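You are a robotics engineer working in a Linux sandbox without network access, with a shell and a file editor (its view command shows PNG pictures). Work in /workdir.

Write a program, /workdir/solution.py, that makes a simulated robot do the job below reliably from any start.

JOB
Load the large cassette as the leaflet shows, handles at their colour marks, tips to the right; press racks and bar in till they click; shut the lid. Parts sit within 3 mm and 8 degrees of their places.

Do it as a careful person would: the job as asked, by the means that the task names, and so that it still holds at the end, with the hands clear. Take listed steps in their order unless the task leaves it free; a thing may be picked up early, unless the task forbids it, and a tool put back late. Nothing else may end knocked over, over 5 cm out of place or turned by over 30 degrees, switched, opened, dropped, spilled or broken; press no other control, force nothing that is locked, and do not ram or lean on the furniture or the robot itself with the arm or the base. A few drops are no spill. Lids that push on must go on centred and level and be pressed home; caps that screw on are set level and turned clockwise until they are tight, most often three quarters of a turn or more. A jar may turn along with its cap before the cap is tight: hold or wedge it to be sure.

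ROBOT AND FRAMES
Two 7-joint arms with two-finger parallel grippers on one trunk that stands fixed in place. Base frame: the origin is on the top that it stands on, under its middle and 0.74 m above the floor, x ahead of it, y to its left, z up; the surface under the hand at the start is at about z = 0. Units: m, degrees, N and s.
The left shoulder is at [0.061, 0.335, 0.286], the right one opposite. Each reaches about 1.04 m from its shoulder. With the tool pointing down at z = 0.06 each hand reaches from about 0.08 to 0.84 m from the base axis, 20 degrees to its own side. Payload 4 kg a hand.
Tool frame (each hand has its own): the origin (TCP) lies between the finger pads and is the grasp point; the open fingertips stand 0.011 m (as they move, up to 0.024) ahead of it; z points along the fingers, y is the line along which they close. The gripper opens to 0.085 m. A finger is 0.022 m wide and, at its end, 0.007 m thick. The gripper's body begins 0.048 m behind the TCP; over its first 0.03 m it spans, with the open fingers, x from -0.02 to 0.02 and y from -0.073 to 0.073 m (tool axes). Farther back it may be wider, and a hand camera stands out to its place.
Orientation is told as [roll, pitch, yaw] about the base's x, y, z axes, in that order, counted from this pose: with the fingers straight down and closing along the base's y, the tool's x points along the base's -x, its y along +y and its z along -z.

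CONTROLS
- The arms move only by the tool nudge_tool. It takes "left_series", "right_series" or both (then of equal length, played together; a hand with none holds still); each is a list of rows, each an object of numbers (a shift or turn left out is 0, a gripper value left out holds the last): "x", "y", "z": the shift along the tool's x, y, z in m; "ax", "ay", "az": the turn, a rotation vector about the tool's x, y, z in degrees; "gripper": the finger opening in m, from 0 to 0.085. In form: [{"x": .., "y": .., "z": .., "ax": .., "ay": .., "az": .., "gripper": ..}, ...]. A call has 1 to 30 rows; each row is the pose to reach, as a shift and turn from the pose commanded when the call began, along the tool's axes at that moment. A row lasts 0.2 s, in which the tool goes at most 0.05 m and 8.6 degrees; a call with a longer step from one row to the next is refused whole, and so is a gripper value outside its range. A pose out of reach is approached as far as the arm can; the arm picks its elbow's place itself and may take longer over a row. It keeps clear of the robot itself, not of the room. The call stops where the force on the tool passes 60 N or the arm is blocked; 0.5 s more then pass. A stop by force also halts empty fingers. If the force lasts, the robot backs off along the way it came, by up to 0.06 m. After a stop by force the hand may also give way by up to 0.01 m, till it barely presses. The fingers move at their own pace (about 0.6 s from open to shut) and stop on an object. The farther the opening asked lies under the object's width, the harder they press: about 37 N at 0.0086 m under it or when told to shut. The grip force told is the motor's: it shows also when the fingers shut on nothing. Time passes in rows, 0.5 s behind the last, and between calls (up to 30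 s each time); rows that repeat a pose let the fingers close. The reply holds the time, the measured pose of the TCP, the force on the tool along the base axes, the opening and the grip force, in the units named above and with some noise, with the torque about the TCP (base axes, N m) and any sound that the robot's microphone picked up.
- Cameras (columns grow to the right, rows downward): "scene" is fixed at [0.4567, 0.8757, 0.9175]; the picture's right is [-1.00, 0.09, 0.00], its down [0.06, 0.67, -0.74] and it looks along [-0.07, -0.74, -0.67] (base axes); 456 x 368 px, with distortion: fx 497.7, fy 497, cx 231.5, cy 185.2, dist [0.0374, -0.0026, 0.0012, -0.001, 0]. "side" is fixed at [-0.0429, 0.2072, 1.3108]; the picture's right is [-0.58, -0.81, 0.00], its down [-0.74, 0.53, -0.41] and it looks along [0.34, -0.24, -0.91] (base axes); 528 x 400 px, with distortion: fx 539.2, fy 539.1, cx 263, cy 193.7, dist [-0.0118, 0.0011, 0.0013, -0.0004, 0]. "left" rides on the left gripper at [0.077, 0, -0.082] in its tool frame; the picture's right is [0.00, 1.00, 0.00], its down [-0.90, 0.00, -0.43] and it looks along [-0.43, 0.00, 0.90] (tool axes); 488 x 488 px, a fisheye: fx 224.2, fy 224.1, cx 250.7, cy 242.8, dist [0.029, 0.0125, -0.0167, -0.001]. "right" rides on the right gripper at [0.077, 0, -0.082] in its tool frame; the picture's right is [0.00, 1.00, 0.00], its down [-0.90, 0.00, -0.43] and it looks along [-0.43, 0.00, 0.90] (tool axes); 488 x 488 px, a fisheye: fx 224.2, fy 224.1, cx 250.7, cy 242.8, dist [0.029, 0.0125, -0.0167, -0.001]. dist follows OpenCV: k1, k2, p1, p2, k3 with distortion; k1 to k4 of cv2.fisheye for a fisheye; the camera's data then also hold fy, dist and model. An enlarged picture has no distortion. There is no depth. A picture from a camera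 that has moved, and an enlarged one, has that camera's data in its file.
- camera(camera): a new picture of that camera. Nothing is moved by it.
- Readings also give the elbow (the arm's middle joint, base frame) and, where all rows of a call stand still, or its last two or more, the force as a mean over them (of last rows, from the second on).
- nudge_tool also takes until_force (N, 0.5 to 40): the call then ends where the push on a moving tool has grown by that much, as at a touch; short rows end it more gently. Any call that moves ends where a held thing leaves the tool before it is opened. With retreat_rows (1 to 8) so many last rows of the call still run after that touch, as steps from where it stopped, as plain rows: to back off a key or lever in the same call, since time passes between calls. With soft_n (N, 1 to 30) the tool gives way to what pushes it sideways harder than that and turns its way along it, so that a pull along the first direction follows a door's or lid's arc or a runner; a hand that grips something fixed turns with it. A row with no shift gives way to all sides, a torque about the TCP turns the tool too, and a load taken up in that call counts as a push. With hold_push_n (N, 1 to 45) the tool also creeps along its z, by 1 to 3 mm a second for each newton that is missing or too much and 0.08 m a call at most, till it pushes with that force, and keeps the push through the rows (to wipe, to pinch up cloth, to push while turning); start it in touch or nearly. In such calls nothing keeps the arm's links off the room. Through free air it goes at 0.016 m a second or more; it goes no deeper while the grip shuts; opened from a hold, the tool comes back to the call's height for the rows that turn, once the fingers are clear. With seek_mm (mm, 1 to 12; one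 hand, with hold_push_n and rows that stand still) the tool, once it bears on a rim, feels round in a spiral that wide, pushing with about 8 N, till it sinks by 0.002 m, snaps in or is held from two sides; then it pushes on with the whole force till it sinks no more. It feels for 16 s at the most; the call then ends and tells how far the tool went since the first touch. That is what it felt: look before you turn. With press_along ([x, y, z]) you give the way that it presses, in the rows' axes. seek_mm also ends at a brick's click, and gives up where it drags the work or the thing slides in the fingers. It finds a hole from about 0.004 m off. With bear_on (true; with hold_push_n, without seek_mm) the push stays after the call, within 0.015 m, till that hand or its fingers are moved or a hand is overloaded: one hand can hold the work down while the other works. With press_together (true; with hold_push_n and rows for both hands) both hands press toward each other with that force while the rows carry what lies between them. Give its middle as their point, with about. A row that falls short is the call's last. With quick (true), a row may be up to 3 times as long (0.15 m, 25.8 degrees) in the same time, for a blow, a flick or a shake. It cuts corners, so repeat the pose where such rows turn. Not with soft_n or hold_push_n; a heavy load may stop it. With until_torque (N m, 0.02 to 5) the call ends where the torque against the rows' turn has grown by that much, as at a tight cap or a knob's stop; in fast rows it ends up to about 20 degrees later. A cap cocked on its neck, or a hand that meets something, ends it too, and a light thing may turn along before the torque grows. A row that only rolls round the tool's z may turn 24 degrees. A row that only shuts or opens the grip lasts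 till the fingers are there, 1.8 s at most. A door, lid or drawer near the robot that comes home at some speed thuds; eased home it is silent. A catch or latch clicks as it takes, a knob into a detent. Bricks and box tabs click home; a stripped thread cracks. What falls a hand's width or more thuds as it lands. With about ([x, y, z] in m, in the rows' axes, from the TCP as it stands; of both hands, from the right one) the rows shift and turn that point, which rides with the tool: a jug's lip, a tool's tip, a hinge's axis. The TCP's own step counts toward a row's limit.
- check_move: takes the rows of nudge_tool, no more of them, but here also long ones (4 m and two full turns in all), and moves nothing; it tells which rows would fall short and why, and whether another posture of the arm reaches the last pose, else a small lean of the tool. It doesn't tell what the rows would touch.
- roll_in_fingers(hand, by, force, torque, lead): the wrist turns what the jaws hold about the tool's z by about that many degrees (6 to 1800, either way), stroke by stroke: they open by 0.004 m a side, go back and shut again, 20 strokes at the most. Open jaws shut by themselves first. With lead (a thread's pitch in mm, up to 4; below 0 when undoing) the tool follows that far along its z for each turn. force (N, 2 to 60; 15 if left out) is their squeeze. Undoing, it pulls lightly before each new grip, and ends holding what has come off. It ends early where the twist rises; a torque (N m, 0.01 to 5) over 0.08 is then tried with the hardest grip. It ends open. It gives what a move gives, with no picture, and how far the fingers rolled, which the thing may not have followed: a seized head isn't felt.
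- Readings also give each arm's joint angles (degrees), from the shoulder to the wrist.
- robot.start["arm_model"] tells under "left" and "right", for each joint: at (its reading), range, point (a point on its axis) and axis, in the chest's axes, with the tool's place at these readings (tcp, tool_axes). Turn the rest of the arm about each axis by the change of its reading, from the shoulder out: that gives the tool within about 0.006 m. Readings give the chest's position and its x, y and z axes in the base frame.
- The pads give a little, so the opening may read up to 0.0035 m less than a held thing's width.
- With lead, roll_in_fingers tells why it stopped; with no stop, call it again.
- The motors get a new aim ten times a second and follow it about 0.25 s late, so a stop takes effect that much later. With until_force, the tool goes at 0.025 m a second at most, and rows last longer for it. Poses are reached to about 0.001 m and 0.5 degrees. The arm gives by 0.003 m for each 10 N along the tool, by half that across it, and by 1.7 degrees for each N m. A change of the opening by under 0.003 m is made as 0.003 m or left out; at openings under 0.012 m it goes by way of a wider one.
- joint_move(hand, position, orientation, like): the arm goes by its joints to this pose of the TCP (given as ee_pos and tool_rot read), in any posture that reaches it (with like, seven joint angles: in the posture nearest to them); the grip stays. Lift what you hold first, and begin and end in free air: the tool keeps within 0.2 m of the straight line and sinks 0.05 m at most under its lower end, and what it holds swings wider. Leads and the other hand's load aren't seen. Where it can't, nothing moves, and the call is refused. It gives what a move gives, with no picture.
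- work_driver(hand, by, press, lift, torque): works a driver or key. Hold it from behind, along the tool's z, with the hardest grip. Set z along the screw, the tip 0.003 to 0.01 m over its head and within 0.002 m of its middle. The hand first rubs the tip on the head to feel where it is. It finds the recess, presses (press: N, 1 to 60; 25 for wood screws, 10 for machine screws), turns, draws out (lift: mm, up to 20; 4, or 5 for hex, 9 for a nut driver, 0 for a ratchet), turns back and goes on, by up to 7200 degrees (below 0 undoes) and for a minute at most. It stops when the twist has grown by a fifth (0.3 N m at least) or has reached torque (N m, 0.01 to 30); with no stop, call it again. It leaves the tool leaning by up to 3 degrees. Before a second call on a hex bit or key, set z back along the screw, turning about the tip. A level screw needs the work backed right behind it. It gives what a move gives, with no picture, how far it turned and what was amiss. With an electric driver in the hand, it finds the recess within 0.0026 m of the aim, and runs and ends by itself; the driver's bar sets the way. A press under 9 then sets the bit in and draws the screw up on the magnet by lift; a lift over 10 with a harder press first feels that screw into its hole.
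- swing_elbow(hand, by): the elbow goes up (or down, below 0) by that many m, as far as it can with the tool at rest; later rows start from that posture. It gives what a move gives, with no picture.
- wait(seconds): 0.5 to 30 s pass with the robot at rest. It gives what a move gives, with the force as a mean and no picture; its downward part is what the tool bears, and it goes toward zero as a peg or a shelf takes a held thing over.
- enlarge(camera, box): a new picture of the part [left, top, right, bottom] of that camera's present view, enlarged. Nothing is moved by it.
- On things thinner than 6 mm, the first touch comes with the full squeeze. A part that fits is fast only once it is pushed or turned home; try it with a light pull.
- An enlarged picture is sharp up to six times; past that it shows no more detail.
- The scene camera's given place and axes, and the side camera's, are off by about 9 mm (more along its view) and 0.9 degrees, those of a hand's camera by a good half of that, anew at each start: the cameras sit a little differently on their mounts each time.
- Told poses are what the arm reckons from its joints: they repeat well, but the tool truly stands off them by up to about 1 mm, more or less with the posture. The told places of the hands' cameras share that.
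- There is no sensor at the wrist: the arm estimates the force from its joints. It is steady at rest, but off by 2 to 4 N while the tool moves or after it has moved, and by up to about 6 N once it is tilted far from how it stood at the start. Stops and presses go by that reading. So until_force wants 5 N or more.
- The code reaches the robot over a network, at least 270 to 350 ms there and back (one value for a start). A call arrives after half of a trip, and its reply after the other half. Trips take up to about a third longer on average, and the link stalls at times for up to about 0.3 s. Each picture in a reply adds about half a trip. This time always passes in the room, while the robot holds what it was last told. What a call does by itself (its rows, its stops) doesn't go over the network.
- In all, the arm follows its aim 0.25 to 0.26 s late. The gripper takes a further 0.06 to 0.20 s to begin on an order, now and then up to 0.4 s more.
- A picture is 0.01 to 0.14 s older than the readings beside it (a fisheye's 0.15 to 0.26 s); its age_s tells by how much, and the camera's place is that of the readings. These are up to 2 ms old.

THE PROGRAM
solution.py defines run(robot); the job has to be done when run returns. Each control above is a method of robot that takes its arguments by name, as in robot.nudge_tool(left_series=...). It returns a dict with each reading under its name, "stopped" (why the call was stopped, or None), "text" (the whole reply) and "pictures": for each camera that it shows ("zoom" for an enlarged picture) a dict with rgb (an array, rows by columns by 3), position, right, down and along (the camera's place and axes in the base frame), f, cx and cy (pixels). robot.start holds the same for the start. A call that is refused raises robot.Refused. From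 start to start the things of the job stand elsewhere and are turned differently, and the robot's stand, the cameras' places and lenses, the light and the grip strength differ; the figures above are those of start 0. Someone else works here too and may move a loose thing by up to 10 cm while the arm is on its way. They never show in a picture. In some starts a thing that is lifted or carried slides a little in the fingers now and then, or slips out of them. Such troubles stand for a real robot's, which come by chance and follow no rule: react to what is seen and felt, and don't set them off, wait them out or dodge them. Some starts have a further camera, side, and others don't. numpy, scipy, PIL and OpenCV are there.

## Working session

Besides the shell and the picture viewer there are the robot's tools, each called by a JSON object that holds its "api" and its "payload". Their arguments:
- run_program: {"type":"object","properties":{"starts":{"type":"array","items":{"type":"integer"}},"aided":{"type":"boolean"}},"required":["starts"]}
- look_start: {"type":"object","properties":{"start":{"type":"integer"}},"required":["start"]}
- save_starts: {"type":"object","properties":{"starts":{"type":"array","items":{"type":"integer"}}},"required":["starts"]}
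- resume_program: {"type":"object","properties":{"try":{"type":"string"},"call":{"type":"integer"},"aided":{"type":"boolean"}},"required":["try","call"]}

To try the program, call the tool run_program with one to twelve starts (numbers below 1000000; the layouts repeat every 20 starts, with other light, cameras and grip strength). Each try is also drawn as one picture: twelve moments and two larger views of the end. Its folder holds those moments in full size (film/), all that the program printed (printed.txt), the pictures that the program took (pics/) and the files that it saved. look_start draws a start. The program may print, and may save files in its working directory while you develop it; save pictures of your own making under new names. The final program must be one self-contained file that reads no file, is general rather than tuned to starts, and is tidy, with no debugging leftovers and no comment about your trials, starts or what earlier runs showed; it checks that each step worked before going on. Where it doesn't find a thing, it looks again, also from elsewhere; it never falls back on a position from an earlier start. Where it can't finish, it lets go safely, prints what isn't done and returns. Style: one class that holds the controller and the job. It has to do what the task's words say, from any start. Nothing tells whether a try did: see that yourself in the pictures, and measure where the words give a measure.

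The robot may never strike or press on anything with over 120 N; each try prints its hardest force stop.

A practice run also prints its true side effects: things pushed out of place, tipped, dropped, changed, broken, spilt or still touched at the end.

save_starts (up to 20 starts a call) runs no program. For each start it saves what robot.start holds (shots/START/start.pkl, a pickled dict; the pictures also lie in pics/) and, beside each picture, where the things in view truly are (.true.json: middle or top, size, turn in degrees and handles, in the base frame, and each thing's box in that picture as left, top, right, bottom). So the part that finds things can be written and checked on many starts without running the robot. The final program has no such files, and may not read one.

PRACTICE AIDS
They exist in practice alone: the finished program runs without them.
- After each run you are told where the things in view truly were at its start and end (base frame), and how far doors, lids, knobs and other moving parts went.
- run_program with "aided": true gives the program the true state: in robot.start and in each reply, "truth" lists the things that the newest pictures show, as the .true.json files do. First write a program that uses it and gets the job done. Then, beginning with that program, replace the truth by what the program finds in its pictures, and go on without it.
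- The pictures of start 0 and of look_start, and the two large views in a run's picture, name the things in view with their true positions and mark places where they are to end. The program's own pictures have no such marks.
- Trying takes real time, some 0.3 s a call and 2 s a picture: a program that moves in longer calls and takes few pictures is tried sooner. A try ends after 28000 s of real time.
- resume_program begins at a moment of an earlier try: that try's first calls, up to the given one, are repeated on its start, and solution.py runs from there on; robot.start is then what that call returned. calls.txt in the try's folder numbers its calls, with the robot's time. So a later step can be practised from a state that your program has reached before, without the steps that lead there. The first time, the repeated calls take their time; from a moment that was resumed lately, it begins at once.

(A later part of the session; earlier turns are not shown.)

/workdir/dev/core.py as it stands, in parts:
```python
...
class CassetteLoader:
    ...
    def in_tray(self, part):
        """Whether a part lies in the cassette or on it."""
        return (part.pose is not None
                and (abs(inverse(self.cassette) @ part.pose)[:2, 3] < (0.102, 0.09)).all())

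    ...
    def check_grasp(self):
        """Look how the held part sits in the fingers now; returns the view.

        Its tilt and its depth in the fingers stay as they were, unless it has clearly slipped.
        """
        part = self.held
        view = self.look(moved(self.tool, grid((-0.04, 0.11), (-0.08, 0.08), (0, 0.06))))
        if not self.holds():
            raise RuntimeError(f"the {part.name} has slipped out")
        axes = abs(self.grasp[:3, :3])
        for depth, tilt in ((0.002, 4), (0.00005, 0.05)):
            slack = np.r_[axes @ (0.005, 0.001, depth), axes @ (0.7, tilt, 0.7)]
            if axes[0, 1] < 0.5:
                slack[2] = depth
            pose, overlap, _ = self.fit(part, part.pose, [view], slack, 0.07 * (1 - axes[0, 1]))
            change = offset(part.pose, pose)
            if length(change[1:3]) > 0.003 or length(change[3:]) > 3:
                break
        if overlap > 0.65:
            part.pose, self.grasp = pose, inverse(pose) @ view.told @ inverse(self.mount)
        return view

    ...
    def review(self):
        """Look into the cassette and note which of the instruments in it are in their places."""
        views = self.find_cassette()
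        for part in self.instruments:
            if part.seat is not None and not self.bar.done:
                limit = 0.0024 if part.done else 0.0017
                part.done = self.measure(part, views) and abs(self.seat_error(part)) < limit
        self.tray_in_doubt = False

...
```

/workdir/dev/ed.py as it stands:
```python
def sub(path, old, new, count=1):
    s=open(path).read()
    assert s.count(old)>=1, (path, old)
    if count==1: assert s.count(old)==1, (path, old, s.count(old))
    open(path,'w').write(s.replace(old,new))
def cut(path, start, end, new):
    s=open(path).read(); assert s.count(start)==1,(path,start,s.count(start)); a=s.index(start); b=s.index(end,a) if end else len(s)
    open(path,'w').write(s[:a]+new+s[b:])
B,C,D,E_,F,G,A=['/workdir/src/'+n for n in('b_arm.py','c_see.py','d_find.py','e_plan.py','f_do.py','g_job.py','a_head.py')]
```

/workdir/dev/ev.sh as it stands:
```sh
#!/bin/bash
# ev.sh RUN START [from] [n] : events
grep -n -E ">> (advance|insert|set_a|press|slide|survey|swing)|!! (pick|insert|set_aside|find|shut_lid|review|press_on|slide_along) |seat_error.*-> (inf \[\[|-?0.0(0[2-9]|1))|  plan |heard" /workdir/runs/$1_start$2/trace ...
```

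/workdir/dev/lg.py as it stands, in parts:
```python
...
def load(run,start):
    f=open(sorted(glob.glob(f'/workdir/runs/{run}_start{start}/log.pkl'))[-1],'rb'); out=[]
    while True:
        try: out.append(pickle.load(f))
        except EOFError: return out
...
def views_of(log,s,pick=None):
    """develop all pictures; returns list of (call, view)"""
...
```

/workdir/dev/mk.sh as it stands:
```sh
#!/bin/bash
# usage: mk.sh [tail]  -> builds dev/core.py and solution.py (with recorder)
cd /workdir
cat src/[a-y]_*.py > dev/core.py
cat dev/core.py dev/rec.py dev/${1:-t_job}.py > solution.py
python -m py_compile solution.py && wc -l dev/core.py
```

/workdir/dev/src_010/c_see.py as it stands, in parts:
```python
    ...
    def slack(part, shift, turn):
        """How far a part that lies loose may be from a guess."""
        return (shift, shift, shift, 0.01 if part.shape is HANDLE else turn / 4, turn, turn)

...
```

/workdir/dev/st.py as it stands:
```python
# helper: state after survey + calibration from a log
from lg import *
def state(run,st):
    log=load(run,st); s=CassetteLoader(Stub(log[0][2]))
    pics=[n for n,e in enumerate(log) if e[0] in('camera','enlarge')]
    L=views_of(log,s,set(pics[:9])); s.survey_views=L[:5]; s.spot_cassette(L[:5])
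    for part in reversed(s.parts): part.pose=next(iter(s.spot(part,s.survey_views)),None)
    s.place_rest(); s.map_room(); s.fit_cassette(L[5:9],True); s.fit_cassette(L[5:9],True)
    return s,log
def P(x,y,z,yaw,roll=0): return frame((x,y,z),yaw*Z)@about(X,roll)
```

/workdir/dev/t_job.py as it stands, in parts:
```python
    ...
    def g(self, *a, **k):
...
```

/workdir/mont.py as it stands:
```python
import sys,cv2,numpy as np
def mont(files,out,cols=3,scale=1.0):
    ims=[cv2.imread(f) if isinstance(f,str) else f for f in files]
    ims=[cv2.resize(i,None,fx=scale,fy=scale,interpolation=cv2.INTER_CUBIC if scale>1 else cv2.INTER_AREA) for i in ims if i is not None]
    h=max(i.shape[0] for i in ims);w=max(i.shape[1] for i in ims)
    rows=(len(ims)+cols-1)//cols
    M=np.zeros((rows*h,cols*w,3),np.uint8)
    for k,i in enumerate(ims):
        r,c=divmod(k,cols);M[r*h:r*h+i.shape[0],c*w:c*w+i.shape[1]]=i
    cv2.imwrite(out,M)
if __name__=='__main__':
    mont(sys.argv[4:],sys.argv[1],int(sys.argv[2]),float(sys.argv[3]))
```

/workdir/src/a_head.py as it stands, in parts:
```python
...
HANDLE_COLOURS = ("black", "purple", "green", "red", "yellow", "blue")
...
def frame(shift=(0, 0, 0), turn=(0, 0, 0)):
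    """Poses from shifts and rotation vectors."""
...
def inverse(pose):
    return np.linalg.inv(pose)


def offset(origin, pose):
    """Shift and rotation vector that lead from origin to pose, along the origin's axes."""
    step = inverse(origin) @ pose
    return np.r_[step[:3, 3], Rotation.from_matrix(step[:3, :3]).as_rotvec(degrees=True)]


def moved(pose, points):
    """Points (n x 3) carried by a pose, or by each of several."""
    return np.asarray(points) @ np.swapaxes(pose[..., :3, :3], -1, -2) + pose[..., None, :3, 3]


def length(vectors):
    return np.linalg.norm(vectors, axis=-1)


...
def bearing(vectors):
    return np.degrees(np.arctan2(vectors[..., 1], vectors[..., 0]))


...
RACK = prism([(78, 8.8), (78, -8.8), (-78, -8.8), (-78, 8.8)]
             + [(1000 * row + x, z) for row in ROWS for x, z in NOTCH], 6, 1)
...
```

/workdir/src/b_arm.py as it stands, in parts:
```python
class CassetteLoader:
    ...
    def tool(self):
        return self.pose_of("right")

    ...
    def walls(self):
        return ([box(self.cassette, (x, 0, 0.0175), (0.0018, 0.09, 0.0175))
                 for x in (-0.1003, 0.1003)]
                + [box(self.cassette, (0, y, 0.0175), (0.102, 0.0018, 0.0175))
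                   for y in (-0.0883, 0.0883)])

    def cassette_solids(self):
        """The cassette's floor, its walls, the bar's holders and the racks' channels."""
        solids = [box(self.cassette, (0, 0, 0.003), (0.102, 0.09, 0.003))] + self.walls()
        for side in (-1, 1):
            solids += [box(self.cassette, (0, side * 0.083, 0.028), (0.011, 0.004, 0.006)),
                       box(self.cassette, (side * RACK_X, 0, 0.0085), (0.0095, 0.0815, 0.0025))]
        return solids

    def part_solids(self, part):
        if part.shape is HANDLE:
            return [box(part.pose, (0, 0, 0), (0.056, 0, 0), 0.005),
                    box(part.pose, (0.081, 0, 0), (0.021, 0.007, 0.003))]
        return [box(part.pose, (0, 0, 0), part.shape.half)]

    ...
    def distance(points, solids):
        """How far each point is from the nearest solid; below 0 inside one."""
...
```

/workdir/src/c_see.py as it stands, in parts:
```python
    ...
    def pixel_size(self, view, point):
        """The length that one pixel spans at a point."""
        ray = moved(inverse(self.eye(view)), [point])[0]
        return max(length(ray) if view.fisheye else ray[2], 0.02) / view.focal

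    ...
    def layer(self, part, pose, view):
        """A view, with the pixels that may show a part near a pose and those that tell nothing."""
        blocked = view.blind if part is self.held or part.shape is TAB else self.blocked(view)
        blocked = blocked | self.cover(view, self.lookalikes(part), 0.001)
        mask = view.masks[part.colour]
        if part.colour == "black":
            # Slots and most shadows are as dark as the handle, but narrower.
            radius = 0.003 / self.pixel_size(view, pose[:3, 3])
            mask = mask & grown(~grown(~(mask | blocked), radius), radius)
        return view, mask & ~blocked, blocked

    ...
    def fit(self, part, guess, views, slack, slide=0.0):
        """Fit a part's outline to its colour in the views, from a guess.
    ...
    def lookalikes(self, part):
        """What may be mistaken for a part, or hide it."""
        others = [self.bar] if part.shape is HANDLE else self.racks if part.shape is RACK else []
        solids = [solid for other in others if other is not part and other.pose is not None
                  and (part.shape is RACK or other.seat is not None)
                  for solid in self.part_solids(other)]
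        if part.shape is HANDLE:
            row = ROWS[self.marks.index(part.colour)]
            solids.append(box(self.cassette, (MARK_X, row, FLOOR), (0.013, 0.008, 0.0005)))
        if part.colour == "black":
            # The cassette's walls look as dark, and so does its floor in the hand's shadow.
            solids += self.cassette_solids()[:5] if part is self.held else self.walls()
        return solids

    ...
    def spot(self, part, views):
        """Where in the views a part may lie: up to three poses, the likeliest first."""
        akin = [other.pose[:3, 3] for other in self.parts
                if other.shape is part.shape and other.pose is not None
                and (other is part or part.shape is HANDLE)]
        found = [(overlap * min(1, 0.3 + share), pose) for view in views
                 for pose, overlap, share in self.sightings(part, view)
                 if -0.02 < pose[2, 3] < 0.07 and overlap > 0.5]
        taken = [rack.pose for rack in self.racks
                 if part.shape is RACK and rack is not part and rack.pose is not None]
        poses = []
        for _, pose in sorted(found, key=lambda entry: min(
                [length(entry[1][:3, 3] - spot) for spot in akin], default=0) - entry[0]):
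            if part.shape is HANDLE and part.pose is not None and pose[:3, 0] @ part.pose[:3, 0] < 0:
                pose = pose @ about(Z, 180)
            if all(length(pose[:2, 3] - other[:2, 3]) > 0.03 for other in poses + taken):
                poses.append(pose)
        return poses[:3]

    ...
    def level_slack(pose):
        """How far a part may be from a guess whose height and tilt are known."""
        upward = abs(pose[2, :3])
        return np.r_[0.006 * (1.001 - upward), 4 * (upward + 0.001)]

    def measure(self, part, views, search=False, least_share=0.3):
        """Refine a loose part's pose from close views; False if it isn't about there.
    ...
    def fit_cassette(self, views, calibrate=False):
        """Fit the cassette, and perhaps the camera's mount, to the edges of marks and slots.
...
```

```bash
cd /workdir/dev; cat > e2.py <<'EOF'
from ed import *
cut(F,'''        for depth, tilt in ((0.002, 4)''','''        if overlap > 0.65:''','''        slack = np.r_[axes @ (0.005, 0.001, 0.002), axes @ (0.7, 4, 0.7)]
        slide = 0.07 * (1 - axes[0, 1])
        pose, overlap, _ = self.fit(part, part.pose, [view], slack, slide)
        change = offset(part.pose, pose)
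        if abs(change[2]) < 0.003 and abs(change[4]) < 3:
            slack[[2, 4]] *= 0.01
            pose, overlap, _ = self.fit(part, part.pose, [view], slack, slide)
''')
sub(C,'''        taken = [rack.pose for rack in self.racks
                 if part.shape is RACK and rack is not part and rack.pose is not None]
''','''        twins = [solid for rack in self.racks if rack.pose is not None and rack.seat is None
                 and part.shape is RACK and rack is not part for solid in self.part_solids(rack)]
''')
sub(C,'''            if all(length(pose[:2, 3] - other[:2, 3]) > 0.03 for other in poses + taken):
''','''            if (all(length(pose[:2, 3] - other[:2, 3]) > 0.03 for other in poses)
                    and self.distance(pose[:3, 3], twins) > 0.025):
''')
EOF
python e2.py; ./mk.sh
cat > t8.py <<'EOF'
# t8.py RUN START : replay handle measurements (tray view pairs and in-hand) against truth
from st import *
import re
run,st=sys.argv[1:3]
s,log=state(run,st)
for p in s.parts: p.pose=None
tr=open(f'/workdir/runs/{run}_start{st}/trace.txt').read().split('\n')
rev=[];hand=[];last=[];G={}
for l in tr:
    m=re.match(r'#(\d+) (enlarge|camera)',l)
    if m: last.append(int(m[1]))
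    m=re.search(r'plan \w+ instrument .* g=P\((\S+) (\S+) (\S+) y(\S+) p(\S+) r(\S+)\)',l)
    if m: g=[float(x) for x in m.groups()]
    if 'check_grasp' in l and last[-1] not in hand: hand.append(last[-1])
    if 'fit_cassette' in l and prev.startswith('#') and mode=='rev': rev.append(last[-2:])
    if 'plan ' in l and 'instrument' in l: rev.append(last[-2:])
    if l.startswith('>>'): mode='rev' if 'find_cassette' in l else ''
    prev=l
def tc(v):
    t=[t for t in v.truth if t['name']=='large steel cassette']
    if not t: return s.cassette
    return frame((*t[0]['centre'][:2],0),bearing(s.cassette[:3,0])*Z)
def rel(v,pose): return tc(v)@inverse(s.cassette)@pose
def tp(v,p):
    for t in v.truth:
        if t['name'].startswith(p.colour+' ') and max(t.get('size',[0]))>0.15 and min(t['size'])<0.02:
            Lt=163 if p.colour=='blue' else 161 if p.colour=='black' else 154
            return t,(Lt/2-60)/1000
    return None,0
R={};OV=[]
for pair in rev[2:]:
    vs=views_of(log,s,set(pair)); s.cassette=tc(vs[0])
    if any(t['name']=='orange holding bar' and 0.02<t['centre'][2] for t in vs[0].truth): continue
    b=s.cassette
    if s.fit_cassette(vs)<0.5: s.cassette=b; continue
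    for p in s.instruments[:2]+s.instruments[-1:]:
        t,o=tp(vs[0],p)
        if t is None: continue
        p.pose=true=frame(t['centre'],t['yaw']*Z)@frame(-o*X)
        if s.in_tray(p):
            p.pose=true@frame((np.random.uniform(-.005,.005),0.001,0))
            f=s.fit; ov=[]
            s.fit=lambda *a,**k:(ov.append(f(*a,**k)),ov[-1])[1]
            s.measure(p,vs); del s.fit
            e=offset(true,rel(vs[0],ov[-1][0]))*1000; R.setdefault(p.colour,[]).append(e[0]); OV.append(ov[-1][1])
            if abs(e[0])>1.8: print('  bad',pair,p.colour,e[:3].round(1),ov[-1][1].round(2),[round(s.pixel_size(v,true[:3,3])*1000,2) for v in vs])
        p.pose=None
print(st,'tray',{k:(len(v),round(np.mean(v),1),round(np.std(v),1)) for k,v in R.items()},'min ov %.2f'%min(OV))
out=[]
for n in hand:
    v=views_of(log,s,{n})[0]; s.reading=v.reading; s.opening=0
    for p in s.instruments:
        t,o=tp(v,p)
        if t is None or length(np.array(t['centre'])-s.tool[:3,3])>0.07 or t['centre'][2]<0.03: continue
        true=frame(t['centre'],t['yaw']*Z)@frame(-o*X); s.held=p; p.pose=true@frame(0.003*X); s.grasp=inverse(p.pose)@s.tool
        s.look=lambda *a:v; g=s.grasp; s.check_grasp()
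        out.append('%s%s%.1f'%(p.colour[:3] if p.colour=='black' else '','r' if g[0,0]<0 else 'f',offset(true,p.pose)[0]*1000)); s.held=None; p.pose=None
print('   hand',' '.join(out))
EOF
(for s in 3 4 5; do python t8.py 015 $s; done > /tmp/a.txt & for s in 6 7 9; do python t8.py 015 $s; done > /tmp/b.txt; wait); sed 's/np.float64//g' /tmp/a.txt /tmp/b.txt
```

```text
1597 dev/core.py
3 tray {'black': (6, (0.8), (0.4)), 'blue': (5, (0.1), (0.2)), 'purple': (1, (-0.0), (0.0))} min ov 0.87
   hand blar1.6 blar1.7 blaf1.2 blaf4.7 r0.8 r0.6 r0.3 r0.8 r0.3 r0.5 r0.0 r0.9 r0.0 r0.5 f0.1 f0.7
  bad [148, 150] black [ 3.4  0.6 -0. ] 0.85 [(0.29), (0.36)]
  bad [152, 154] black [ 3.4  0.1 -0.5] 0.73 [(0.93), (0.48)]
  bad [196, 198] black [ 3.3  1.2 -0. ] 0.85 [(0.29), (0.35)]
  bad [202, 204] black [ 1.9  0.6 -0. ] 0.85 [(0.29), (0.35)]
  bad [216, 218] black [ 2.1  1.2 -0. ] 0.84 [(0.28), (0.35)]
  bad [231, 233] black [ 2.1  1.5 -0. ] 0.85 [(0.28), (0.35)]
  bad [305, 307] black [ 3.9  0.2 -1.5] 0.79 [(0.66), (0.68)]
  bad [400, 402] blue [-2.5 -0.7 -0. ] 0.91 [(0.43), (0.38)]
  bad [428, 430] blue [-2.3 -0.6 -0. ] 0.9 [(0.43), (0.38)]
  bad [456, 458] blue [-2.4 -0.7 -0. ] 0.91 [(0.43), (0.38)]
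  bad [479, 481] blue [-2.5  0.1 -0. ] 0.89 [(0.43), (0.38)]
  bad [485, 487] blue [-1.9  0.4  0. ] 0.93 [(0.35), (0.31)]
  bad [513, 515] blue [-1.8  0.2  0. ] 0.92 [(0.43), (0.38)]
  bad [556, 558] blue [-2.1  0.2 -0. ] 0.91 [(0.43), (0.38)]
4 tray {'black': (29, (1.3), (1.1)), 'blue': (11, (-1.9), (0.5)), 'purple': (4, (0.3), (0.4))} min ov 0.73
   hand blar-0.2 blar3.0 blaf2.5 blaf2.9 blaf1.7 blaf3.1 blaf2.1 blaf2.9 blaf2.2 blaf0.9 blaf2.7 blaf4.4 blaf2.9 blaf3.2 r0.3 r1.2 r-0.1 r-0.3 r-0.5 r0.8 r-0.5 r-0.5 r-0.2 r0.6 r0.8 r1.7 f1.2 f1.6
  bad [240, 242] black [ 3.9 -3.1 -9.6] 0.66 [(1.24), (0.95)]
  bad [263, 265] blue [-1.8 -0.1  0. ] 0.84 [(0.81), (0.46)]
5 tray {'black': (10, (0.6), (1.3)), 'blue': (8, (-0.1), (0.7)), 'purple': (1, (0.0), (0.0))} min ov 0.65
   hand blar2.2 blar3.0 r1.3 r1.3 r1.3 r0.8 r1.2 r0.5 r1.2 r1.1 r1.2 r1.6
  bad [407, 409] black [ 3.1 -1.1 -6.3] 0.81 [(0.69), (0.31)]
  bad [502, 504] black [-18.9  -1.    3.9] 0.5 [(0.36), (0.18)]
  bad [598, 600] black [-7.3 -0.3 -0. ] 0.69 [(0.8), (0.7)]
  bad [621, 623] blue [3.8 2.3 0. ] 0.0 [(0.82), (0.58)]
  bad [714, 716] black [ 8.3 -0.8 -0. ] 0.76 [(0.59), (0.57)]
6 tray {'black': (27, (0.2), (4.4)), 'blue': (13, (1.0), (0.8)), 'purple': (5, (0.3), (0.2))} min ov 0.00
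   hand blar1.5 blar-8.4 blar-13.6 blar-9.9 blar3.0 blar-8.9 blaf-56.4 blaf-55.9 blaf0.6 blar-0.3 blar3.0 blar0.4 blaf3.1 blaf2.9 r-1.3 r-0.9 r-1.0 r-0.9 r-0.8 r-0.5 r-0.4 r-0.1 r-0.8 r-1.2 r-0.5 r-0.9 r-0.5 r-0.8
  bad [141, 143] black [ 3.6  0.2 -4.6] 0.74 [(0.89), (0.5)]
  bad [180, 182] black [ 4.6  0.2 -4.8] 0.73 [(0.9), (0.49)]
  bad [192, 194] black [ 2.5  1.1 -1.3] 0.75 [(0.9), (0.5)]
7 tray {'black': (17, (0.5), (1.5)), 'blue': (6, (-0.6), (0.3)), 'purple': (1, (-1.1), (0.0))} min ov 0.73
   hand blar3.8 blar3.0 blaf1.2 blaf1.2 blar3.0 blar3.0 f0.7 f-0.8 r1.2 r0.6 f0.2 f-1.1 r1.6 r-0.1 f1.1 f-0.8 f-0.3
  bad [306, 308] black [-16.3   0.9  -0. ] 0.9 [(0.83), (0.46)]
9 tray {'black': (12, (-0.6), (4.8)), 'blue': (8, (1.0), (0.2)), 'purple': (1, (0.9), (0.0))} min ov 0.61
   hand blar3.4 blar15.5 blar3.0 blar3.0 r2.2 r1.9 r1.1 r1.6 r2.1 r2.1 r2.2 r1.6 r1.3 r1.6
```

```bash
cd /workdir/dev; cat > t18.py <<'EOF'
# pre-pick measurement of handles off the tray against truth
from st import *
import re
for st in sys.argv[2:]:
    run=sys.argv[1]; s,log=state(run,st)
    for p in s.parts: p.pose=None
    tr=open(f'/workdir/runs/{run}_start{st}/trace.txt').read().split('\n')
    last=[];jobs=[];want=None
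    for l in tr:
        m=re.match(r'#(\d+) (enlarge|camera)',l)
        if m:
            last.append(int(m[1]))
            if want: jobs.append((want,last[-3:])); want=None
        m=re.match(r'>> pick \[(\w+) instrument',l)
        if m: want=m[1]
    out=[]
    for col,ns in jobs:
        p=[p for p in s.instruments if p.colour==col][0]; vs=views_of(log,s,set(ns))
        t=[t for t in vs[2].truth if t['name'].startswith(col+' ') and max(t.get('size',[0]))>0.15 and min(t['size'])<0.02]
        if not t: continue
        t=t[0]; true=frame(t['centre'],t['yaw']*Z)@frame(-((163 if col=='blue' else 161 if col=='black' else 154)/2-60)/1000*X)
        p.pose=true@frame(0.003*X)
        c=[t for t in vs[0].truth if t['name']=='large steel cassette']
        if c: s.cassette=frame((*c[0]['centre'][:2],0),c[0]['yaw']*Z)
        if not s.in_tray(p):
            ok=s.measure(p,vs[:2]); a=offset(true,p.pose)*1000
            pose,ov,_=s.fit(p,p.pose,vs[2:],s.level_slack(p.pose),0.008); b=offset(true,pose)*1000
            out.append('%s %.1f/%.1f'%(col[:3],a[0],b[0]))
        p.pose=None
    print(st,' | '.join(out))
EOF
(python t18.py 015 3 4 5 & python t18.py 015 6 7 9; wait)
```

```text
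3 bla 0.3/1.3 | bla 0.8/0.6 | blu -0.5/0.7 | yel -0.2/0.8 | red -0.2/0.3 | gre -0.0/0.5 | pur 0.4/1.3 | pur 1.3/1.0
4 bla 1.3/0.2 | blu 0.3/-0.2 | yel -0.5/-0.5 | red 1.3/1.4 | gre 1.3/1.1 | pur 0.4/0.5
5 bla 2.4/1.7 | blu 1.4/1.7 | yel 1.7/1.3 | red 0.7/0.7 | gre 2.1/1.4 | pur 1.2/1.5
6 bla 0.5/-0.2 | bla -0.4/-0.6 | bla -0.2/1.2 | blu -0.2/-0.5 | yel -0.3/-1.2 | red -0.7/-1.0 | gre -0.3/-0.6 | pur 0.5/-0.5
7 bla 2.0/0.5 | blu 1.6/0.7 | yel 0.5/0.9 | red 1.4/1.3 | gre 0.5/1.0 | pur 1.5/0.9 | pur -0.4/-0.3
9 bla 1.3/1.7 | blu 0.9/1.3 | yel 1.4/1.6 | red 0.4/1.4 | gre 1.1/1.4 | pur 1.6/2.4
```

```bash
cd /workdir/dev; cat > e3.py <<'EOF'
from ed import *
sub(F,'''        axes = abs(self.grasp[:3, :3])
''','''        if part.colour == "black":
            return view  # It does not stand out from the hand and its shadow.
        axes = abs(self.grasp[:3, :3])
''')
sub(C,'''            # The cassette's walls look as dark, and so does its floor in the hand's shadow.
            solids += self.cassette_solids()[:5] if part is self.held else self.walls()
''','''            solids += self.walls()
''')
sub(F,'limit = 0.0024 if part.done else 0.0017','limit = 0.0022 if part.done else 0.0016')
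EOF
python e3.py; ./mk.sh
```

```text
1598 dev/core.py
```

{"api": "run_program", "payload": {"starts": [4,6,10,11,12,13], "aided": true}}

```text
start 4: the program ran to its end; ended at 876 s after 452 calls; force stops 0; side effects: none; picture: runs/016_start4/film.png
truly, at the start (base frame, m): large steel cassette middle [0.259, -0.565, 0.018], turned 5.0 degrees; blue mirror middle [0.351, -0.346, 0.019], turned -91.0 degrees; yellow probe middle [0.415, -0.342, 0.019], turned -91.0 degrees; red scaler middle [0.255, -0.34, 0.019], turned -91.0 degrees; green plugger middle [0.383, -0.341, 0.019], turned -91.0 degrees; purple burnisher middle [0.287, -0.34, 0.019], turned -91.0 degrees; black spatula middle [0.319, -0.344, 0.019], turned -91.0 degrees; notched rack middle [0.213, -0.705, 0.009], turned -92.0 degrees; notched rack middle [0.061, -0.702, 0.006], turned 152.0 degrees; orange holding bar middle [0.339, -0.796, 0.005], turned -102.0 degrees; leaflet middle [0.587, -0.261, 0.133], turned -85.0 degrees; large cassette lid middle [0.248, -0.438, 0.125], turned to 112.0 degrees (shut 0.0, open 112.0); green trap lid middle [0.24, 0.1, 0.107], turned -90.0 degrees; red waste tray middle [0.23, -0.09, 0.014], turned -90.0 degrees; suction trap middle [0.24, 0.1, 0.049], turned -90.0 degrees; leaflet middle [0.574, 0.22, 0.133], turned -90.0 degrees
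truly, at the end (base frame, m): large steel cassette middle [0.261, -0.568, 0.018], turned 5.0 degrees; blue mirror middle [0.262, -0.505, 0.019], turned 5.0 degrees; yellow probe middle [0.26, -0.53, 0.019], turned 5.0 degrees; red scaler middle [0.262, -0.555, 0.019], turned 5.0 degrees; green plugger middle [0.265, -0.58, 0.019], turned 5.0 degrees; purple burnisher middle [0.266, -0.605, 0.019], turned 5.0 degrees; black spatula middle [0.272, -0.629, 0.019], turned 5.0 degrees; notched rack middle [0.297, -0.564, 0.015], turned -175.0 degrees; notched rack middle [0.224, -0.571, 0.015], turned 6.0 degrees; orange holding bar middle [0.261, -0.568, 0.029], turned 5.0 degrees; large cassette lid middle [0.261, -0.57, 0.037], turned to -0.0 degrees (shut 0.0, open 112.0); instrument rest middle [0.332, -0.327, 0.01], turned -91.0 degrees
truly, parts that move: large cassette lid turns from 0 (shut) to 112 (open) degrees: 112 at the start, -0 to 112 on the way, -0 at the end; ultraviolet cabinet door turns from 0 (shut) to 110 (open) degrees: 0 at the start, 0 to 0 on the way, 0 at the end
Setback: the black instrument is no longer where it was
The cassette is loaded and shut.
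t=876 picks=126111111

start 6: the program ran to its end; ended at 987 s after 542 calls; force stops 0; side effects: none; picture: runs/016_start6/film.png
truly, at the start (base frame, m): large steel cassette middle [0.349, -0.199, 0.018], turned -170.0 degrees; blue mirror middle [0.261, 0.013, 0.019], turned -92.0 degrees; yellow probe middle [0.326, 0.015, 0.019], turned -92.0 degrees; red scaler middle [0.166, 0.021, 0.019], turned -92.0 degrees; green plugger middle [0.294, 0.016, 0.019], turned -92.0 degrees; purple burnisher middle [0.198, 0.02, 0.019], turned -92.0 degrees; black spatula middle [0.23, 0.015, 0.019], turned -92.0 degrees; notched rack middle [0.283, -0.532, 0.006], turned 112.0 degrees; notched rack middle [0.281, -0.367, 0.009], turned -116.0 degrees; orange holding bar middle [0.182, -0.444, 0.005], turned 82.0 degrees; large cassette lid middle [0.373, -0.324, 0.125], turned to 112.0 degrees (shut 0.0, open 112.0); leaflet middle [0.651, 0.093, 0.133], turned -94.0 degrees; mouth prop middle [0.35, -0.75, 0.129], turned 110.0 degrees; ultraviolet cabinet door middle [0.433, -0.824, 0.237], turned to 0.0 degrees (shut 0.0, open 110.0); instrument rest middle [0.245, 0.032, 0.01], turned -92.0 degrees
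truly, at the end (base frame, m): large steel cassette middle [0.349, -0.195, 0.018], turned -169.0 degrees; blue mirror middle [0.355, -0.257, 0.019], turned -169.0 degrees; yellow probe middle [0.354, -0.232, 0.019], turned -169.0 degrees; red scaler middle [0.349, -0.207, 0.019], turned -169.0 degrees; green plugger middle [0.344, -0.183, 0.019], turned -169.0 degrees; purple burnisher middle [0.339, -0.159, 0.019], turned -169.0 degrees; black spatula middle [0.331, -0.135, 0.019], turned -169.0 degrees; notched rack middle [0.313, -0.202, 0.015], turned 12.0 degrees; notched rack middle [0.385, -0.188, 0.015], turned -169.0 degrees; orange holding bar middle [0.349, -0.195, 0.029], turned -168.0 degrees; large cassette lid middle [0.348, -0.193, 0.037], turned to -0.0 degrees (shut 0.0, open 112.0); instrument rest middle [0.248, 0.032, 0.01], turned -92.0 degrees; green trap lid middle [0.29, 0.45, 0.107], turned -90.0 degrees; clogged strainer middle [0.26, 0.615, 0.04], turned -90.0 degrees; suction trap middle [0.29, 0.45, 0.049], turned -90.0 degrees
truly, parts that move: large cassette lid turns from 0 (shut) to 112 (open) degrees: 112 at the start, -0 to 112 on the way, -0 at the end; ultraviolet cabinet door turns from 0 (shut) to 110 (open) degrees: 0 at the start, 0 to 0 on the way, 0 at the end
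Setback: the cassette is no longer where it was
Setback: the second rack is no longer where it was
Setback: the cassette is no longer where it was
The cassette is loaded and shut.
t=986 picks=252222221

start 10: the program ran to its end; ended at 663 s after 337 calls; force stops 0; side effects: none; picture: runs/016_start10/film.png
truly, at the start (base frame, m): large steel cassette middle [0.417, -0.083, 0.018], turned 88.0 degrees; blue mirror middle [0.334, 0.18, 0.019], turned -76.0 degrees; yellow probe middle [0.395, 0.2, 0.019], turned -76.0 degrees; red scaler middle [0.24, 0.161, 0.019], turned -76.0 degrees; green plugger middle [0.364, 0.192, 0.019], turned -76.0 degrees; purple burnisher middle [0.271, 0.169, 0.019], turned -76.0 degrees; black spatula middle [0.303, 0.173, 0.019], turned -76.0 degrees; notched rack middle [0.201, -0.212, 0.006], turned -97.0 degrees; notched rack middle [0.37, -0.284, 0.009], turned -95.0 degrees; orange holding bar middle [0.44, -0.348, 0.005], turned 91.0 degrees; large cassette lid middle [0.29, -0.077, 0.125], turned to 112.0 degrees (shut 0.0, open 112.0); leaflet middle [0.66, 0.257, 0.133], turned -90.0 degrees; instrument rest middle [0.314, 0.194, 0.01], turned -76.0 degrees; red waste tray middle [0.28, 0.41, 0.014], turned -90.0 degrees; green trap lid middle [0.29, 0.6, 0.107], turned -90.0 degrees
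truly, at the end (base frame, m): large steel cassette middle [0.418, -0.081, 0.018], turned 89.0 degrees; blue mirror middle [0.355, -0.073, 0.019], turned 89.0 degrees; yellow probe middle [0.38, -0.08, 0.019], turned 89.0 degrees; red scaler middle [0.405, -0.079, 0.019], turned 89.0 degrees; green plugger middle [0.43, -0.08, 0.019], turned 89.0 degrees; purple burnisher middle [0.455, -0.08, 0.019], turned 89.0 degrees; black spatula middle [0.481, -0.077, 0.019], turned 89.0 degrees; notched rack middle [0.417, -0.118, 0.015], turned 89.0 degrees; notched rack middle [0.419, -0.044, 0.015], turned -91.0 degrees; orange holding bar middle [0.418, -0.081, 0.029], turned 89.0 degrees; large cassette lid middle [0.42, -0.081, 0.037], turned to -0.0 degrees (shut 0.0, open 112.0); green trap lid middle [0.29, 0.6, 0.107], turned -90.0 degrees; suction trap middle [0.29, 0.6, 0.049], turned -90.0 degrees; instrument rest middle [0.316, 0.194, 0.01], turned -76.0 degrees; red waste tray middle [0.28, 0.41, 0.014], turned -90.0 degrees
truly, parts that move: large cassette lid turns from 0 (shut) to 112 (open) degrees: 112 at the start, -0 to 112 on the way, -0 at the end; ultraviolet cabinet door turns from 0 (shut) to 110 (open) degrees: 0 at the start, 0 to 0 on the way, 0 at the end; ultraviolet cabinet power switch turns from 0 (shut) to 50 (open) degrees: -0 at the start, -0 to -0 on the way, -0 at the end
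The cassette is loaded and shut.
t=663 picks=212111111

start 11: the program ran to its end; ended at 761 s after 406 calls; force stops 0; side effects: none; picture: runs/016_start11/film.png
truly, at the start (base frame, m): large steel cassette middle [0.256, -0.097, 0.018], turned 177.0 degrees; blue mirror middle [0.291, 0.108, 0.019], turned -94.0 degrees; yellow probe middle [0.355, 0.108, 0.019], turned -94.0 degrees; red scaler middle [0.196, 0.119, 0.019], turned -94.0 degrees; green plugger middle [0.324, 0.11, 0.019], turned -94.0 degrees; purple burnisher middle [0.228, 0.116, 0.019], turned -94.0 degrees; black spatula middle [0.259, 0.111, 0.019], turned -94.0 degrees; notched rack middle [0.421, -0.108, 0.006], turned 4.0 degrees; notched rack middle [0.344, -0.274, 0.006], turned 84.0 degrees; orange holding bar middle [0.205, -0.35, 0.005], turned -114.0 degrees; leaflet middle [0.608, 0.157, 0.133], turned -75.0 degrees; large cassette lid middle [0.249, -0.224, 0.125], turned to 112.0 degrees (shut 0.0, open 112.0); instrument rest middle [0.276, 0.127, 0.01], turned -94.0 degrees; red waste tray middle [0.28, 0.36, 0.014], turned -90.0 degrees; mouth prop middle [0.35, -0.65, 0.129], turned 110.0 degrees; ultraviolet cabinet door middle [0.433, -0.724, 0.237], turned to 0.0 degrees (shut 0.0, open 110.0)
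truly, at the end (base frame, m): large steel cassette middle [0.257, -0.095, 0.018], turned 177.0 degrees; blue mirror middle [0.248, -0.157, 0.019], turned 177.0 degrees; yellow probe middle [0.253, -0.132, 0.019], turned 177.0 degrees; red scaler middle [0.256, -0.108, 0.019], turned 177.0 degrees; green plugger middle [0.256, -0.083, 0.019], turned 177.0 degrees; purple burnisher middle [0.257, -0.058, 0.019], turned 177.0 degrees; black spatula middle [0.255, -0.032, 0.019], turned 177.0 degrees; notched rack middle [0.22, -0.093, 0.015], turned 177.0 degrees; notched rack middle [0.294, -0.097, 0.015], turned -3.0 degrees; orange holding bar middle [0.257, -0.095, 0.029], turned -3.0 degrees; large cassette lid middle [0.257, -0.092, 0.037], turned to -0.0 degrees (shut 0.0, open 112.0); green trap lid middle [0.29, 0.55, 0.107], turned -90.0 degrees; instrument rest middle [0.279, 0.127, 0.01], turned -94.0 degrees; suction trap middle [0.29, 0.55, 0.049], turned -90.0 degrees; clogged strainer middle [0.26, 0.715, 0.04], turned -90.0 degrees
truly, parts that move: large cassette lid turns from 0 (shut) to 112 (open) degrees: 112 at the start, -0 to 112 on the way, -0 at the end; ultraviolet cabinet door turns from 0 (shut) to 110 (open) degrees: 0 at the start, 0 to 0 on the way, 0 at the end; ultraviolet cabinet power switch turns from 0 (shut) to 50 (open) degrees: -0 at the start, -0 to -0 on the way, -0 at the end
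Setback: the cassette is no longer where it was
The cassette is loaded and shut.
t=761 picks=222121112

start 12: the program ran to its end; ended at 704 s after 376 calls; force stops 0; side effects: none; picture: runs/016_start12/film.png
truly, at the start (base frame, m): large steel cassette middle [0.269, -0.11, 0.018], turned 8.0 degrees; blue mirror middle [0.325, 0.129, 0.019], turned -70.0 degrees; yellow probe middle [0.384, 0.155, 0.019], turned -70.0 degrees; red scaler middle [0.233, 0.101, 0.019], turned -70.0 degrees; green plugger middle [0.353, 0.144, 0.019], turned -70.0 degrees; purple burnisher middle [0.263, 0.112, 0.019], turned -70.0 degrees; black spatula middle [0.294, 0.119, 0.019], turned -70.0 degrees; notched rack middle [0.37, -0.243, 0.009], turned -86.0 degrees; notched rack middle [0.335, -0.33, 0.006], turned 121.0 degrees; orange holding bar middle [0.292, -0.432, 0.005], turned -68.0 degrees; large cassette lid middle [0.251, 0.016, 0.125], turned to 112.0 degrees (shut 0.0, open 112.0); leaflet middle [0.646, 0.12, 0.133], turned -95.0 degrees; instrument rest middle [0.303, 0.141, 0.01], turned -70.0 degrees; red waste tray middle [0.28, 0.36, 0.014], turned -90.0 degrees
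truly, at the end (base frame, m): large steel cassette middle [0.267, -0.113, 0.018], turned 7.0 degrees; blue mirror middle [0.266, -0.051, 0.019], turned 7.0 degrees; yellow probe middle [0.265, -0.075, 0.019], turned 7.0 degrees; red scaler middle [0.266, -0.101, 0.019], turned 7.0 degrees; green plugger middle [0.269, -0.125, 0.019], turned 7.0 degrees; purple burnisher middle [0.274, -0.151, 0.019], turned 7.0 degrees; black spatula middle [0.28, -0.175, 0.019], turned 7.0 degrees; notched rack middle [0.304, -0.109, 0.015], turned 7.0 degrees; notched rack middle [0.231, -0.118, 0.015], turned 7.0 degrees; orange holding bar middle [0.267, -0.113, 0.029], turned 7.0 degrees; large cassette lid middle [0.268, -0.116, 0.037], turned to -0.0 degrees (shut 0.0, open 112.0); green trap lid middle [0.29, 0.55, 0.107], turned -90.0 degrees; suction trap middle [0.29, 0.55, 0.049], turned -90.0 degrees; instrument rest middle [0.306, 0.142, 0.01], turned -70.0 degrees; clogged strainer middle [0.26, 0.715, 0.04], turned -90.0 degrees
truly, parts that move: large cassette lid turns from 0 (shut) to 112 (open) degrees: 112 at the start, -0 to 112 on the way, -0 at the end; ultraviolet cabinet door turns from 0 (shut) to 110 (open) degrees: 0 at the start, 0 to 0 on the way, 0 at the end; ultraviolet cabinet power switch turns from 0 (shut) to 50 (open) degrees: -0 at the start, -0 to -0 on the way, -0 at the end
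Setback: stopped in row 6 (right hand): the held thing left the tool; the commanded pose is now the measured one
The cassette is loaded and shut.
t=704 picks=132111121

start 13: the program ran to its end; ended at 624 s after 313 calls; force stops 0; side effects: none; picture: runs/016_start13/film.png
truly, at the start (base frame, m): large steel cassette middle [0.361, -0.111, 0.018], turned 13.0 degrees; blue mirror middle [0.368, 0.153, 0.019], turned -64.0 degrees; yellow probe middle [0.424, 0.186, 0.019], turned -64.0 degrees; red scaler middle [0.28, 0.115, 0.019], turned -64.0 degrees; green plugger middle [0.395, 0.172, 0.019], turned -64.0 degrees; purple burnisher middle [0.309, 0.129, 0.019], turned -64.0 degrees; black spatula middle [0.339, 0.14, 0.019], turned -64.0 degrees; notched rack middle [0.364, -0.259, 0.009], turned -84.0 degrees; notched rack middle [0.307, -0.297, 0.009], turned -91.0 degrees; orange holding bar middle [0.222, -0.38, 0.005], turned -64.0 degrees; large cassette lid middle [0.332, 0.013, 0.125], turned to 112.0 degrees (shut 0.0, open 112.0); leaflet middle [0.611, 0.208, 0.133], turned -95.0 degrees; instrument rest middle [0.345, 0.162, 0.01], turned -64.0 degrees; red waste tray middle [0.28, 0.36, 0.014], turned -90.0 degrees; green trap lid middle [0.29, 0.55, 0.107], turned -90.0 degrees
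truly, at the end (base frame, m): large steel cassette middle [0.361, -0.112, 0.018], turned 13.0 degrees; blue mirror middle [0.353, -0.05, 0.019], turned 13.0 degrees; yellow probe middle [0.354, -0.075, 0.019], turned 13.0 degrees; red scaler middle [0.361, -0.1, 0.019], turned 13.0 degrees; green plugger middle [0.366, -0.124, 0.019], turned 13.0 degrees; purple burnisher middle [0.372, -0.148, 0.019], turned 13.0 degrees; black spatula middle [0.38, -0.172, 0.019], turned 13.0 degrees; notched rack middle [0.397, -0.104, 0.015], turned -167.0 degrees; notched rack middle [0.325, -0.12, 0.015], turned -167.0 degrees; orange holding bar middle [0.361, -0.112, 0.029], turned -167.0 degrees; large cassette lid middle [0.362, -0.114, 0.037], turned to -0.0 degrees (shut 0.0, open 112.0); green trap lid middle [0.29, 0.55, 0.107], turned -90.0 degrees; suction trap middle [0.29, 0.55, 0.049], turned -90.0 degrees; clogged strainer middle [0.26, 0.715, 0.04], turned -90.0 degrees
truly, parts that move: large cassette lid turns from 0 (shut) to 112 (open) degrees: 112 at the start, -0 to 112 on the way, -0 at the end; ultraviolet cabinet door turns from 0 (shut) to 110 (open) degrees: 0 at the start, 0 to 0 on the way, 0 at the end; ultraviolet cabinet power switch turns from 0 (shut) to 50 (open) degrees: -0 at the start, -0 to -0 on the way, -0 at the end
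Setback: stopped in row 7 (right hand): the held thing left the tool; the commanded pose is now the measured one
The cassette is loaded and shut.
t=624 picks=111111112
```

```bash
cd /workdir/dev; cat > fin.py <<'EOF'
# fin.py RUN START... : final axial offsets from the last truth that shows the open tray (aided)
from lg import *
for st in sys.argv[2:]:
    log=load(sys.argv[1],st); R={}
    for name,kw,rep in log:
        if isinstance(rep,str): continue
        T=rep.get('truth') or []; c=[t for t in T if t['name']=='large steel cassette']
        if not c: continue
        F=frame((*c[0]['centre'][:2],0),c[0]['yaw']*Z)
        for t in T:
            col=t['name'].split()[0]
            if col in HANDLE_COLOURS and max(t.get('size',[0]))>0.15 and min(t['size'])<0.02:
                R.setdefault(col,[]).append(moved(inverse(F),[t['centre']])[0,0]*1000-{'blue':6.5,'black':5.5}.get(col,2))
    print(st,{k:round(float(np.mean(v[-6:])),1) for k,v in R.items()})
EOF
python fin.py 016 4 6 10 11 12 13; python pe.py 016 4 6 10 11 12 13 | cut -c1-120; ./ev.sh 016 4 150 40
```

```text
4 {'blue': -0.0, 'yellow': 0.3, 'red': 0.1, 'green': 0.9, 'purple': -0.2, 'black': 0.1}
6 {'blue': -0.6, 'yellow': 0.2, 'red': 0.3, 'green': 0.6, 'purple': 0.9, 'black': 0.7}
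10 {'blue': 0.4, 'yellow': -1.7, 'red': -0.2, 'green': -0.8, 'purple': -0.4, 'black': -0.4}
11 {'blue': -0.8, 'yellow': 0.1, 'red': -1.7, 'green': -0.4, 'purple': -0.1, 'black': -0.2}
12 {'blue': 0.1, 'yellow': 0.6, 'red': -1.5, 'green': -1.5, 'purple': 0.3, 'black': -0.2}
13 {'blue': -0.3, 'yellow': -0.5, 'red': 0.7, 'green': 0.2, 'purple': 0.6, 'black': -0.5}
4 161 bla g x-40 front p-10 chk (-43.1 -14.8 10.0) (-43.1 -14.8 10.0) dcas -0.5 TRUE 0.3 meas 2.2
4 212 blu g x -7 rear  p-29 chk (-3.4 -22.1 -30.0) (-4.1 -21.5 -30.1) dcas -1.0 TRUE 0.8 meas 1.5
4 241 yel g x 14 front p-10 chk (10.5 -21.9 9.8) (10.7 -21.7 9.7) dcas -0.6 TRUE 0.7 meas 1.0
4 296 bla g x-48 front p 10 chk (-43.9 -28.6 -10.0) (-43.9 -28.6 -10.0) dcas -0.7 TRUE 0.3 meas 1.6
4 331 red g x -3 rear  p-20 chk (-4.1 -21.1 -19.9) (-4.2 -21.5 -19.9) dcas -0.5 TRUE 1.3 meas 1.1
4 363 gre g x  2 rear  p-20 chk (-9.1 -18.9 -20.0) (-9.8 -20.0 -19.8) dcas -0.2 TRUE 0.8 meas 1.3
4 398 pur g x -2 rear  p-30 chk (-8.4 -19.7 -30.0) (-9.0 -19.3 -30.0) dcas -0.2 TRUE 0.3 meas 0.7
6 239 bla g x -3 rear  p-19 chk (-4.3 -21.1 -20.0) (-4.3 -21.1 -20.0) dcas -1.8 TRUE 2.2 meas 2.4
6 285 blu g x -3 rear  p-19 chk (-3.7 -21.0 -19.9) (-4.3 -21.1 -20.0) dcas -2.6 TRUE 2.5 meas 2.9
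6 330 yel g x 10 rear  p  0 chk (-9.9 -18.5 0.1) (-10.1 -18.9 0.1) dcas -2.1 TRUE 1.2 meas 2.0
6 373 red g x 10 rear  p  0 chk (-10.0 -19.3 0.1) (-9.9 -19.2 0.0) dcas -0.9 TRUE 1.5 meas 2.2
6 415 gre g x 10 rear  p  0 chk (-10.2 -19.2 0.1) (-9.9 -19.1 0.0) dcas -1.5 TRUE 1.8 meas 2.1
6 460 pur g x  2 rear  p-20 chk (-9.7 -18.5 -19.9) (-10.5 -18.0 -19.8) dcas -1.6 TRUE 2.1 meas 2.2
10 136 bla g x  3 front p-19 chk (-4.3 -21.1 20.0) (-4.3 -21.1 20.0) dcas -0.3 TRUE 2.0 meas 2.4
10 180 blu g x 10 rear  p  0 chk (-9.2 -18.4 0.1) (-9.3 -18.2 0.1) dcas -0.2 TRUE 1.0 meas 0.4
10 206 yel g x 10 rear  p  0 chk (-10.0 -18.3 0.1) (-9.7 -18.0 0.1) dcas 0.0 TRUE -0.9 meas -0.8
10 232 red g x 10 rear  p  0 chk (-9.6 -18.1 0.1) (-9.6 -18.2 0.1) dcas -0.2 TRUE -0.3 meas -0.1
10 257 gre g x 10 rear  p  0 chk (-8.9 -19.2 0.1) (-8.7 -19.0 0.0) dcas 0.0 TRUE 0.3 meas -0.2
10 282 pur g x  6 rear  p-10 chk (-8.7 -18.7 -9.9) (-9.1 -18.8 -9.9) dcas 0.1 TRUE -0.1 meas 0.1
11 159 bla g x -3 rear  p-19 chk (-4.3 -21.1 -20.0) (-4.3 -21.1 -20.0) dcas 0.3 TRUE -2.1 meas -1.5
11 185 blu g x 10 rear  p  0 chk (-9.3 -18.7 -0.1) (-9.9 -18.9 -0.1) dcas 1.6 TRUE -0.9 meas -0.7
11 208 yel g x 10 rear  p  0 chk (-9.6 -18.5 -0.1) (-10.2 -18.1 -0.1) dcas 0.6 TRUE -0.0 meas -0.3
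11 232 red g x 10 rear  p  0 chk (-9.6 -19.1 -0.0) (-9.2 -19.3 -0.0) dcas 0.6 TRUE -1.7 meas -1.2
11 256 gre g x 10 rear  p  0 chk (-9.4 -18.7 0.0) (-9.5 -18.8 0.0) dcas 0.9 TRUE -2.4 meas -2.0
11 297 pur g x  6 rear  p-10 chk (-9.9 -19.5 -10.1) (-10.8 -19.4 -10.1) dcas 0.6 TRUE 0.0 meas -0.3
12 149 bla g x 10 rear  p  0 chk (-10.0 -19.0 0.0) (-10.0 -19.0 0.0) dcas 1.5 TRUE -2.2 meas -1.9
12 174 bla g x -3 front p 18 chk (4.3 -21.1 -20.0) (4.3 -21.1 -20.0) dcas 0.7 TRUE -1.1 meas -0.8
12 219 blu g x-40 front p-10 chk (-42.9 -15.1 10.3) (-43.0 -15.7 10.5) dcas -0.4 TRUE 0.3 meas 0.3
12 244 yel g x 14 front p-10 chk (10.9 -23.1 10.2) (10.9 -23.4 10.4) dcas 0.0 TRUE -0.3 meas 0.3
12 269 red g x  0 rear  p  0 chk (0.1 -18.7 -0.0) (-0.2 -18.9 -0.1) dcas 1.4 TRUE -1.4 meas -1.4
12 294 gre g x  9 rear  p 10 chk (-5.1 -21.6 9.9) (-4.8 -22.0 10.0) dcas 0.0 TRUE -1.5 meas -1.6
12 318 pur g x 10 rear  p  0 chk (-10.3 -18.9 -0.0) (-10.7 -19.2 -0.0) dcas 0.4 TRUE -0.6 meas -0.3
13 107 bla g x  1 front p 10 chk (4.4 -20.1 -10.0) (4.4 -20.1 -10.0) dcas 0.5 TRUE -0.5 meas -0.1
13 137 blu g x  6 front p  9 chk (9.8 -19.5 -9.9) (9.9 -19.5 -10.1) dcas -0.0 TRUE -0.1 meas 0.1
13 162 yel g x 10 front p -0 chk (8.2 -18.8 0.0) (8.2 -19.3 -0.1) dcas 0.4 TRUE -0.5 meas -0.3
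13 189 red g x 10 rear  p  0 chk (-9.8 -18.2 0.1) (-9.8 -18.2 0.2) dcas -0.3 TRUE 0.9 meas 1.3
13 213 gre g x  5 front p -0 chk (4.1 -19.3 0.1) (4.5 -19.4 -0.1) dcas 0.7 TRUE -0.6 meas -0.1
13 238 pur g x  4 rear  p 10 chk (-0.6 -20.6 10.1) (-1.5 -21.4 10.2) dcas -0.3 TRUE 1.5 meas 1.5
155:#107 heard: snap
167:>> advance [black P(.311 -.333 .014 y90 p-2 r0)]
183: plan c=54 seat=None roll=0 g=P(.021 .000 .022 y180 p-20 r180) 
195:>> set_aside []
206:>> advance [black P(.440 -.560 .005 y-90 p0 r0)]
221: plan c=2 seat -.015 y0 r0 roll=0 g=P(-.039 .000 .022 y-0 p-10 r180) 
232:>> insert []
251: off black [[2.2,0.1,-1.6,0.0,3.9,-0.7]] 
252:>> advance [black P(.254 -.628 .017 y5 p-3 r-0)]
264:>> slide_along [black P(.254 -.629 .019 y5 p-0 r0)]
282: off black [[1.5,-0.0,-1.4,0.0,5.8,-1.0]] 
283:>> advance [black P(.254 -.629 .017 y4 p-5 r0)]
295:>> advance [blue P(.350 -.321 .019 y88 p-0 r0)]
310: plan c=4 seat -.015 y0 r7 roll=0 g=P(-.007 -.005 .020 y172 p-29 r163) 
322:>> insert []
345: off black [[0.7,0.1,0.1,0.0,4.2,-0.6]] 
348:>> advance [black P(.253 -.629 .019 y5 p-4 r0)]
360:>> advance [yellow P(.414 -.326 .019 y88 p-0 r0)]
373: plan c=0 seat -.015 y0 r0 roll=0 g=P(.014 .000 .020 y-0 p-10 r180) 
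384:>> insert []
403: off black [[1.1,0.1,-0.7,0.0,5.1,-0.9]] 
408:>> advance [black P(.253 -.629 .018 y4 p-5 r-0)]
419: off black [[2.0,0.4,-2.8,-0.0,3.7,1.1]] 
420:>> slide_along [black P(.254 -.628 .016 y6 p-3 r-0)]
438: off black [[-0.3,-0.0,-2.2,0.0,6.4,-0.7]] 
443:>> advance [black P(.252 -.629 .016 y5 p-6 r0)]
454: off black [[-1.2,0.5,-3.7,-0.1,5.4,1.6]] 
455: plan c=7 seat -.015 y0 r0 roll=0 g=P(-.032 .000 .021 y-0 p-30 r180) 
462: !! pick the black is no longer where it was
474: off black [[-0.4,0.1,-1.3,0.0,6.1,-0.5]] 
479:>> advance [black P(.252 -.629 .017 y5 p-6 r-0)]
490: off black [[0.5,0.5,-2.8,-0.1,4.2,1.8]] 
491: plan c=9 seat -.015 y0 r0 roll=0 g=P(-.048 .000 .020 y-0 p10 r-180) 
502:>> insert []
520: off black [[1.6,0.8,-1.1,0.0,4.0,-0.9]] 
525:>> advance [black P(.254 -.628 .017 y5 p-4 r0)]
537:>> advance [red P(.254 -.324 .019 y88 p-0 r0)]
548: plan c=4 seat -.015 y0 r14 roll=0 g=P(-.003 .002 .021 y-177 p-19 r-172) 
563:>> insert []
585: off black [[2.0,0.5,-2.0,0.0,4.2,-0.9]] 
```

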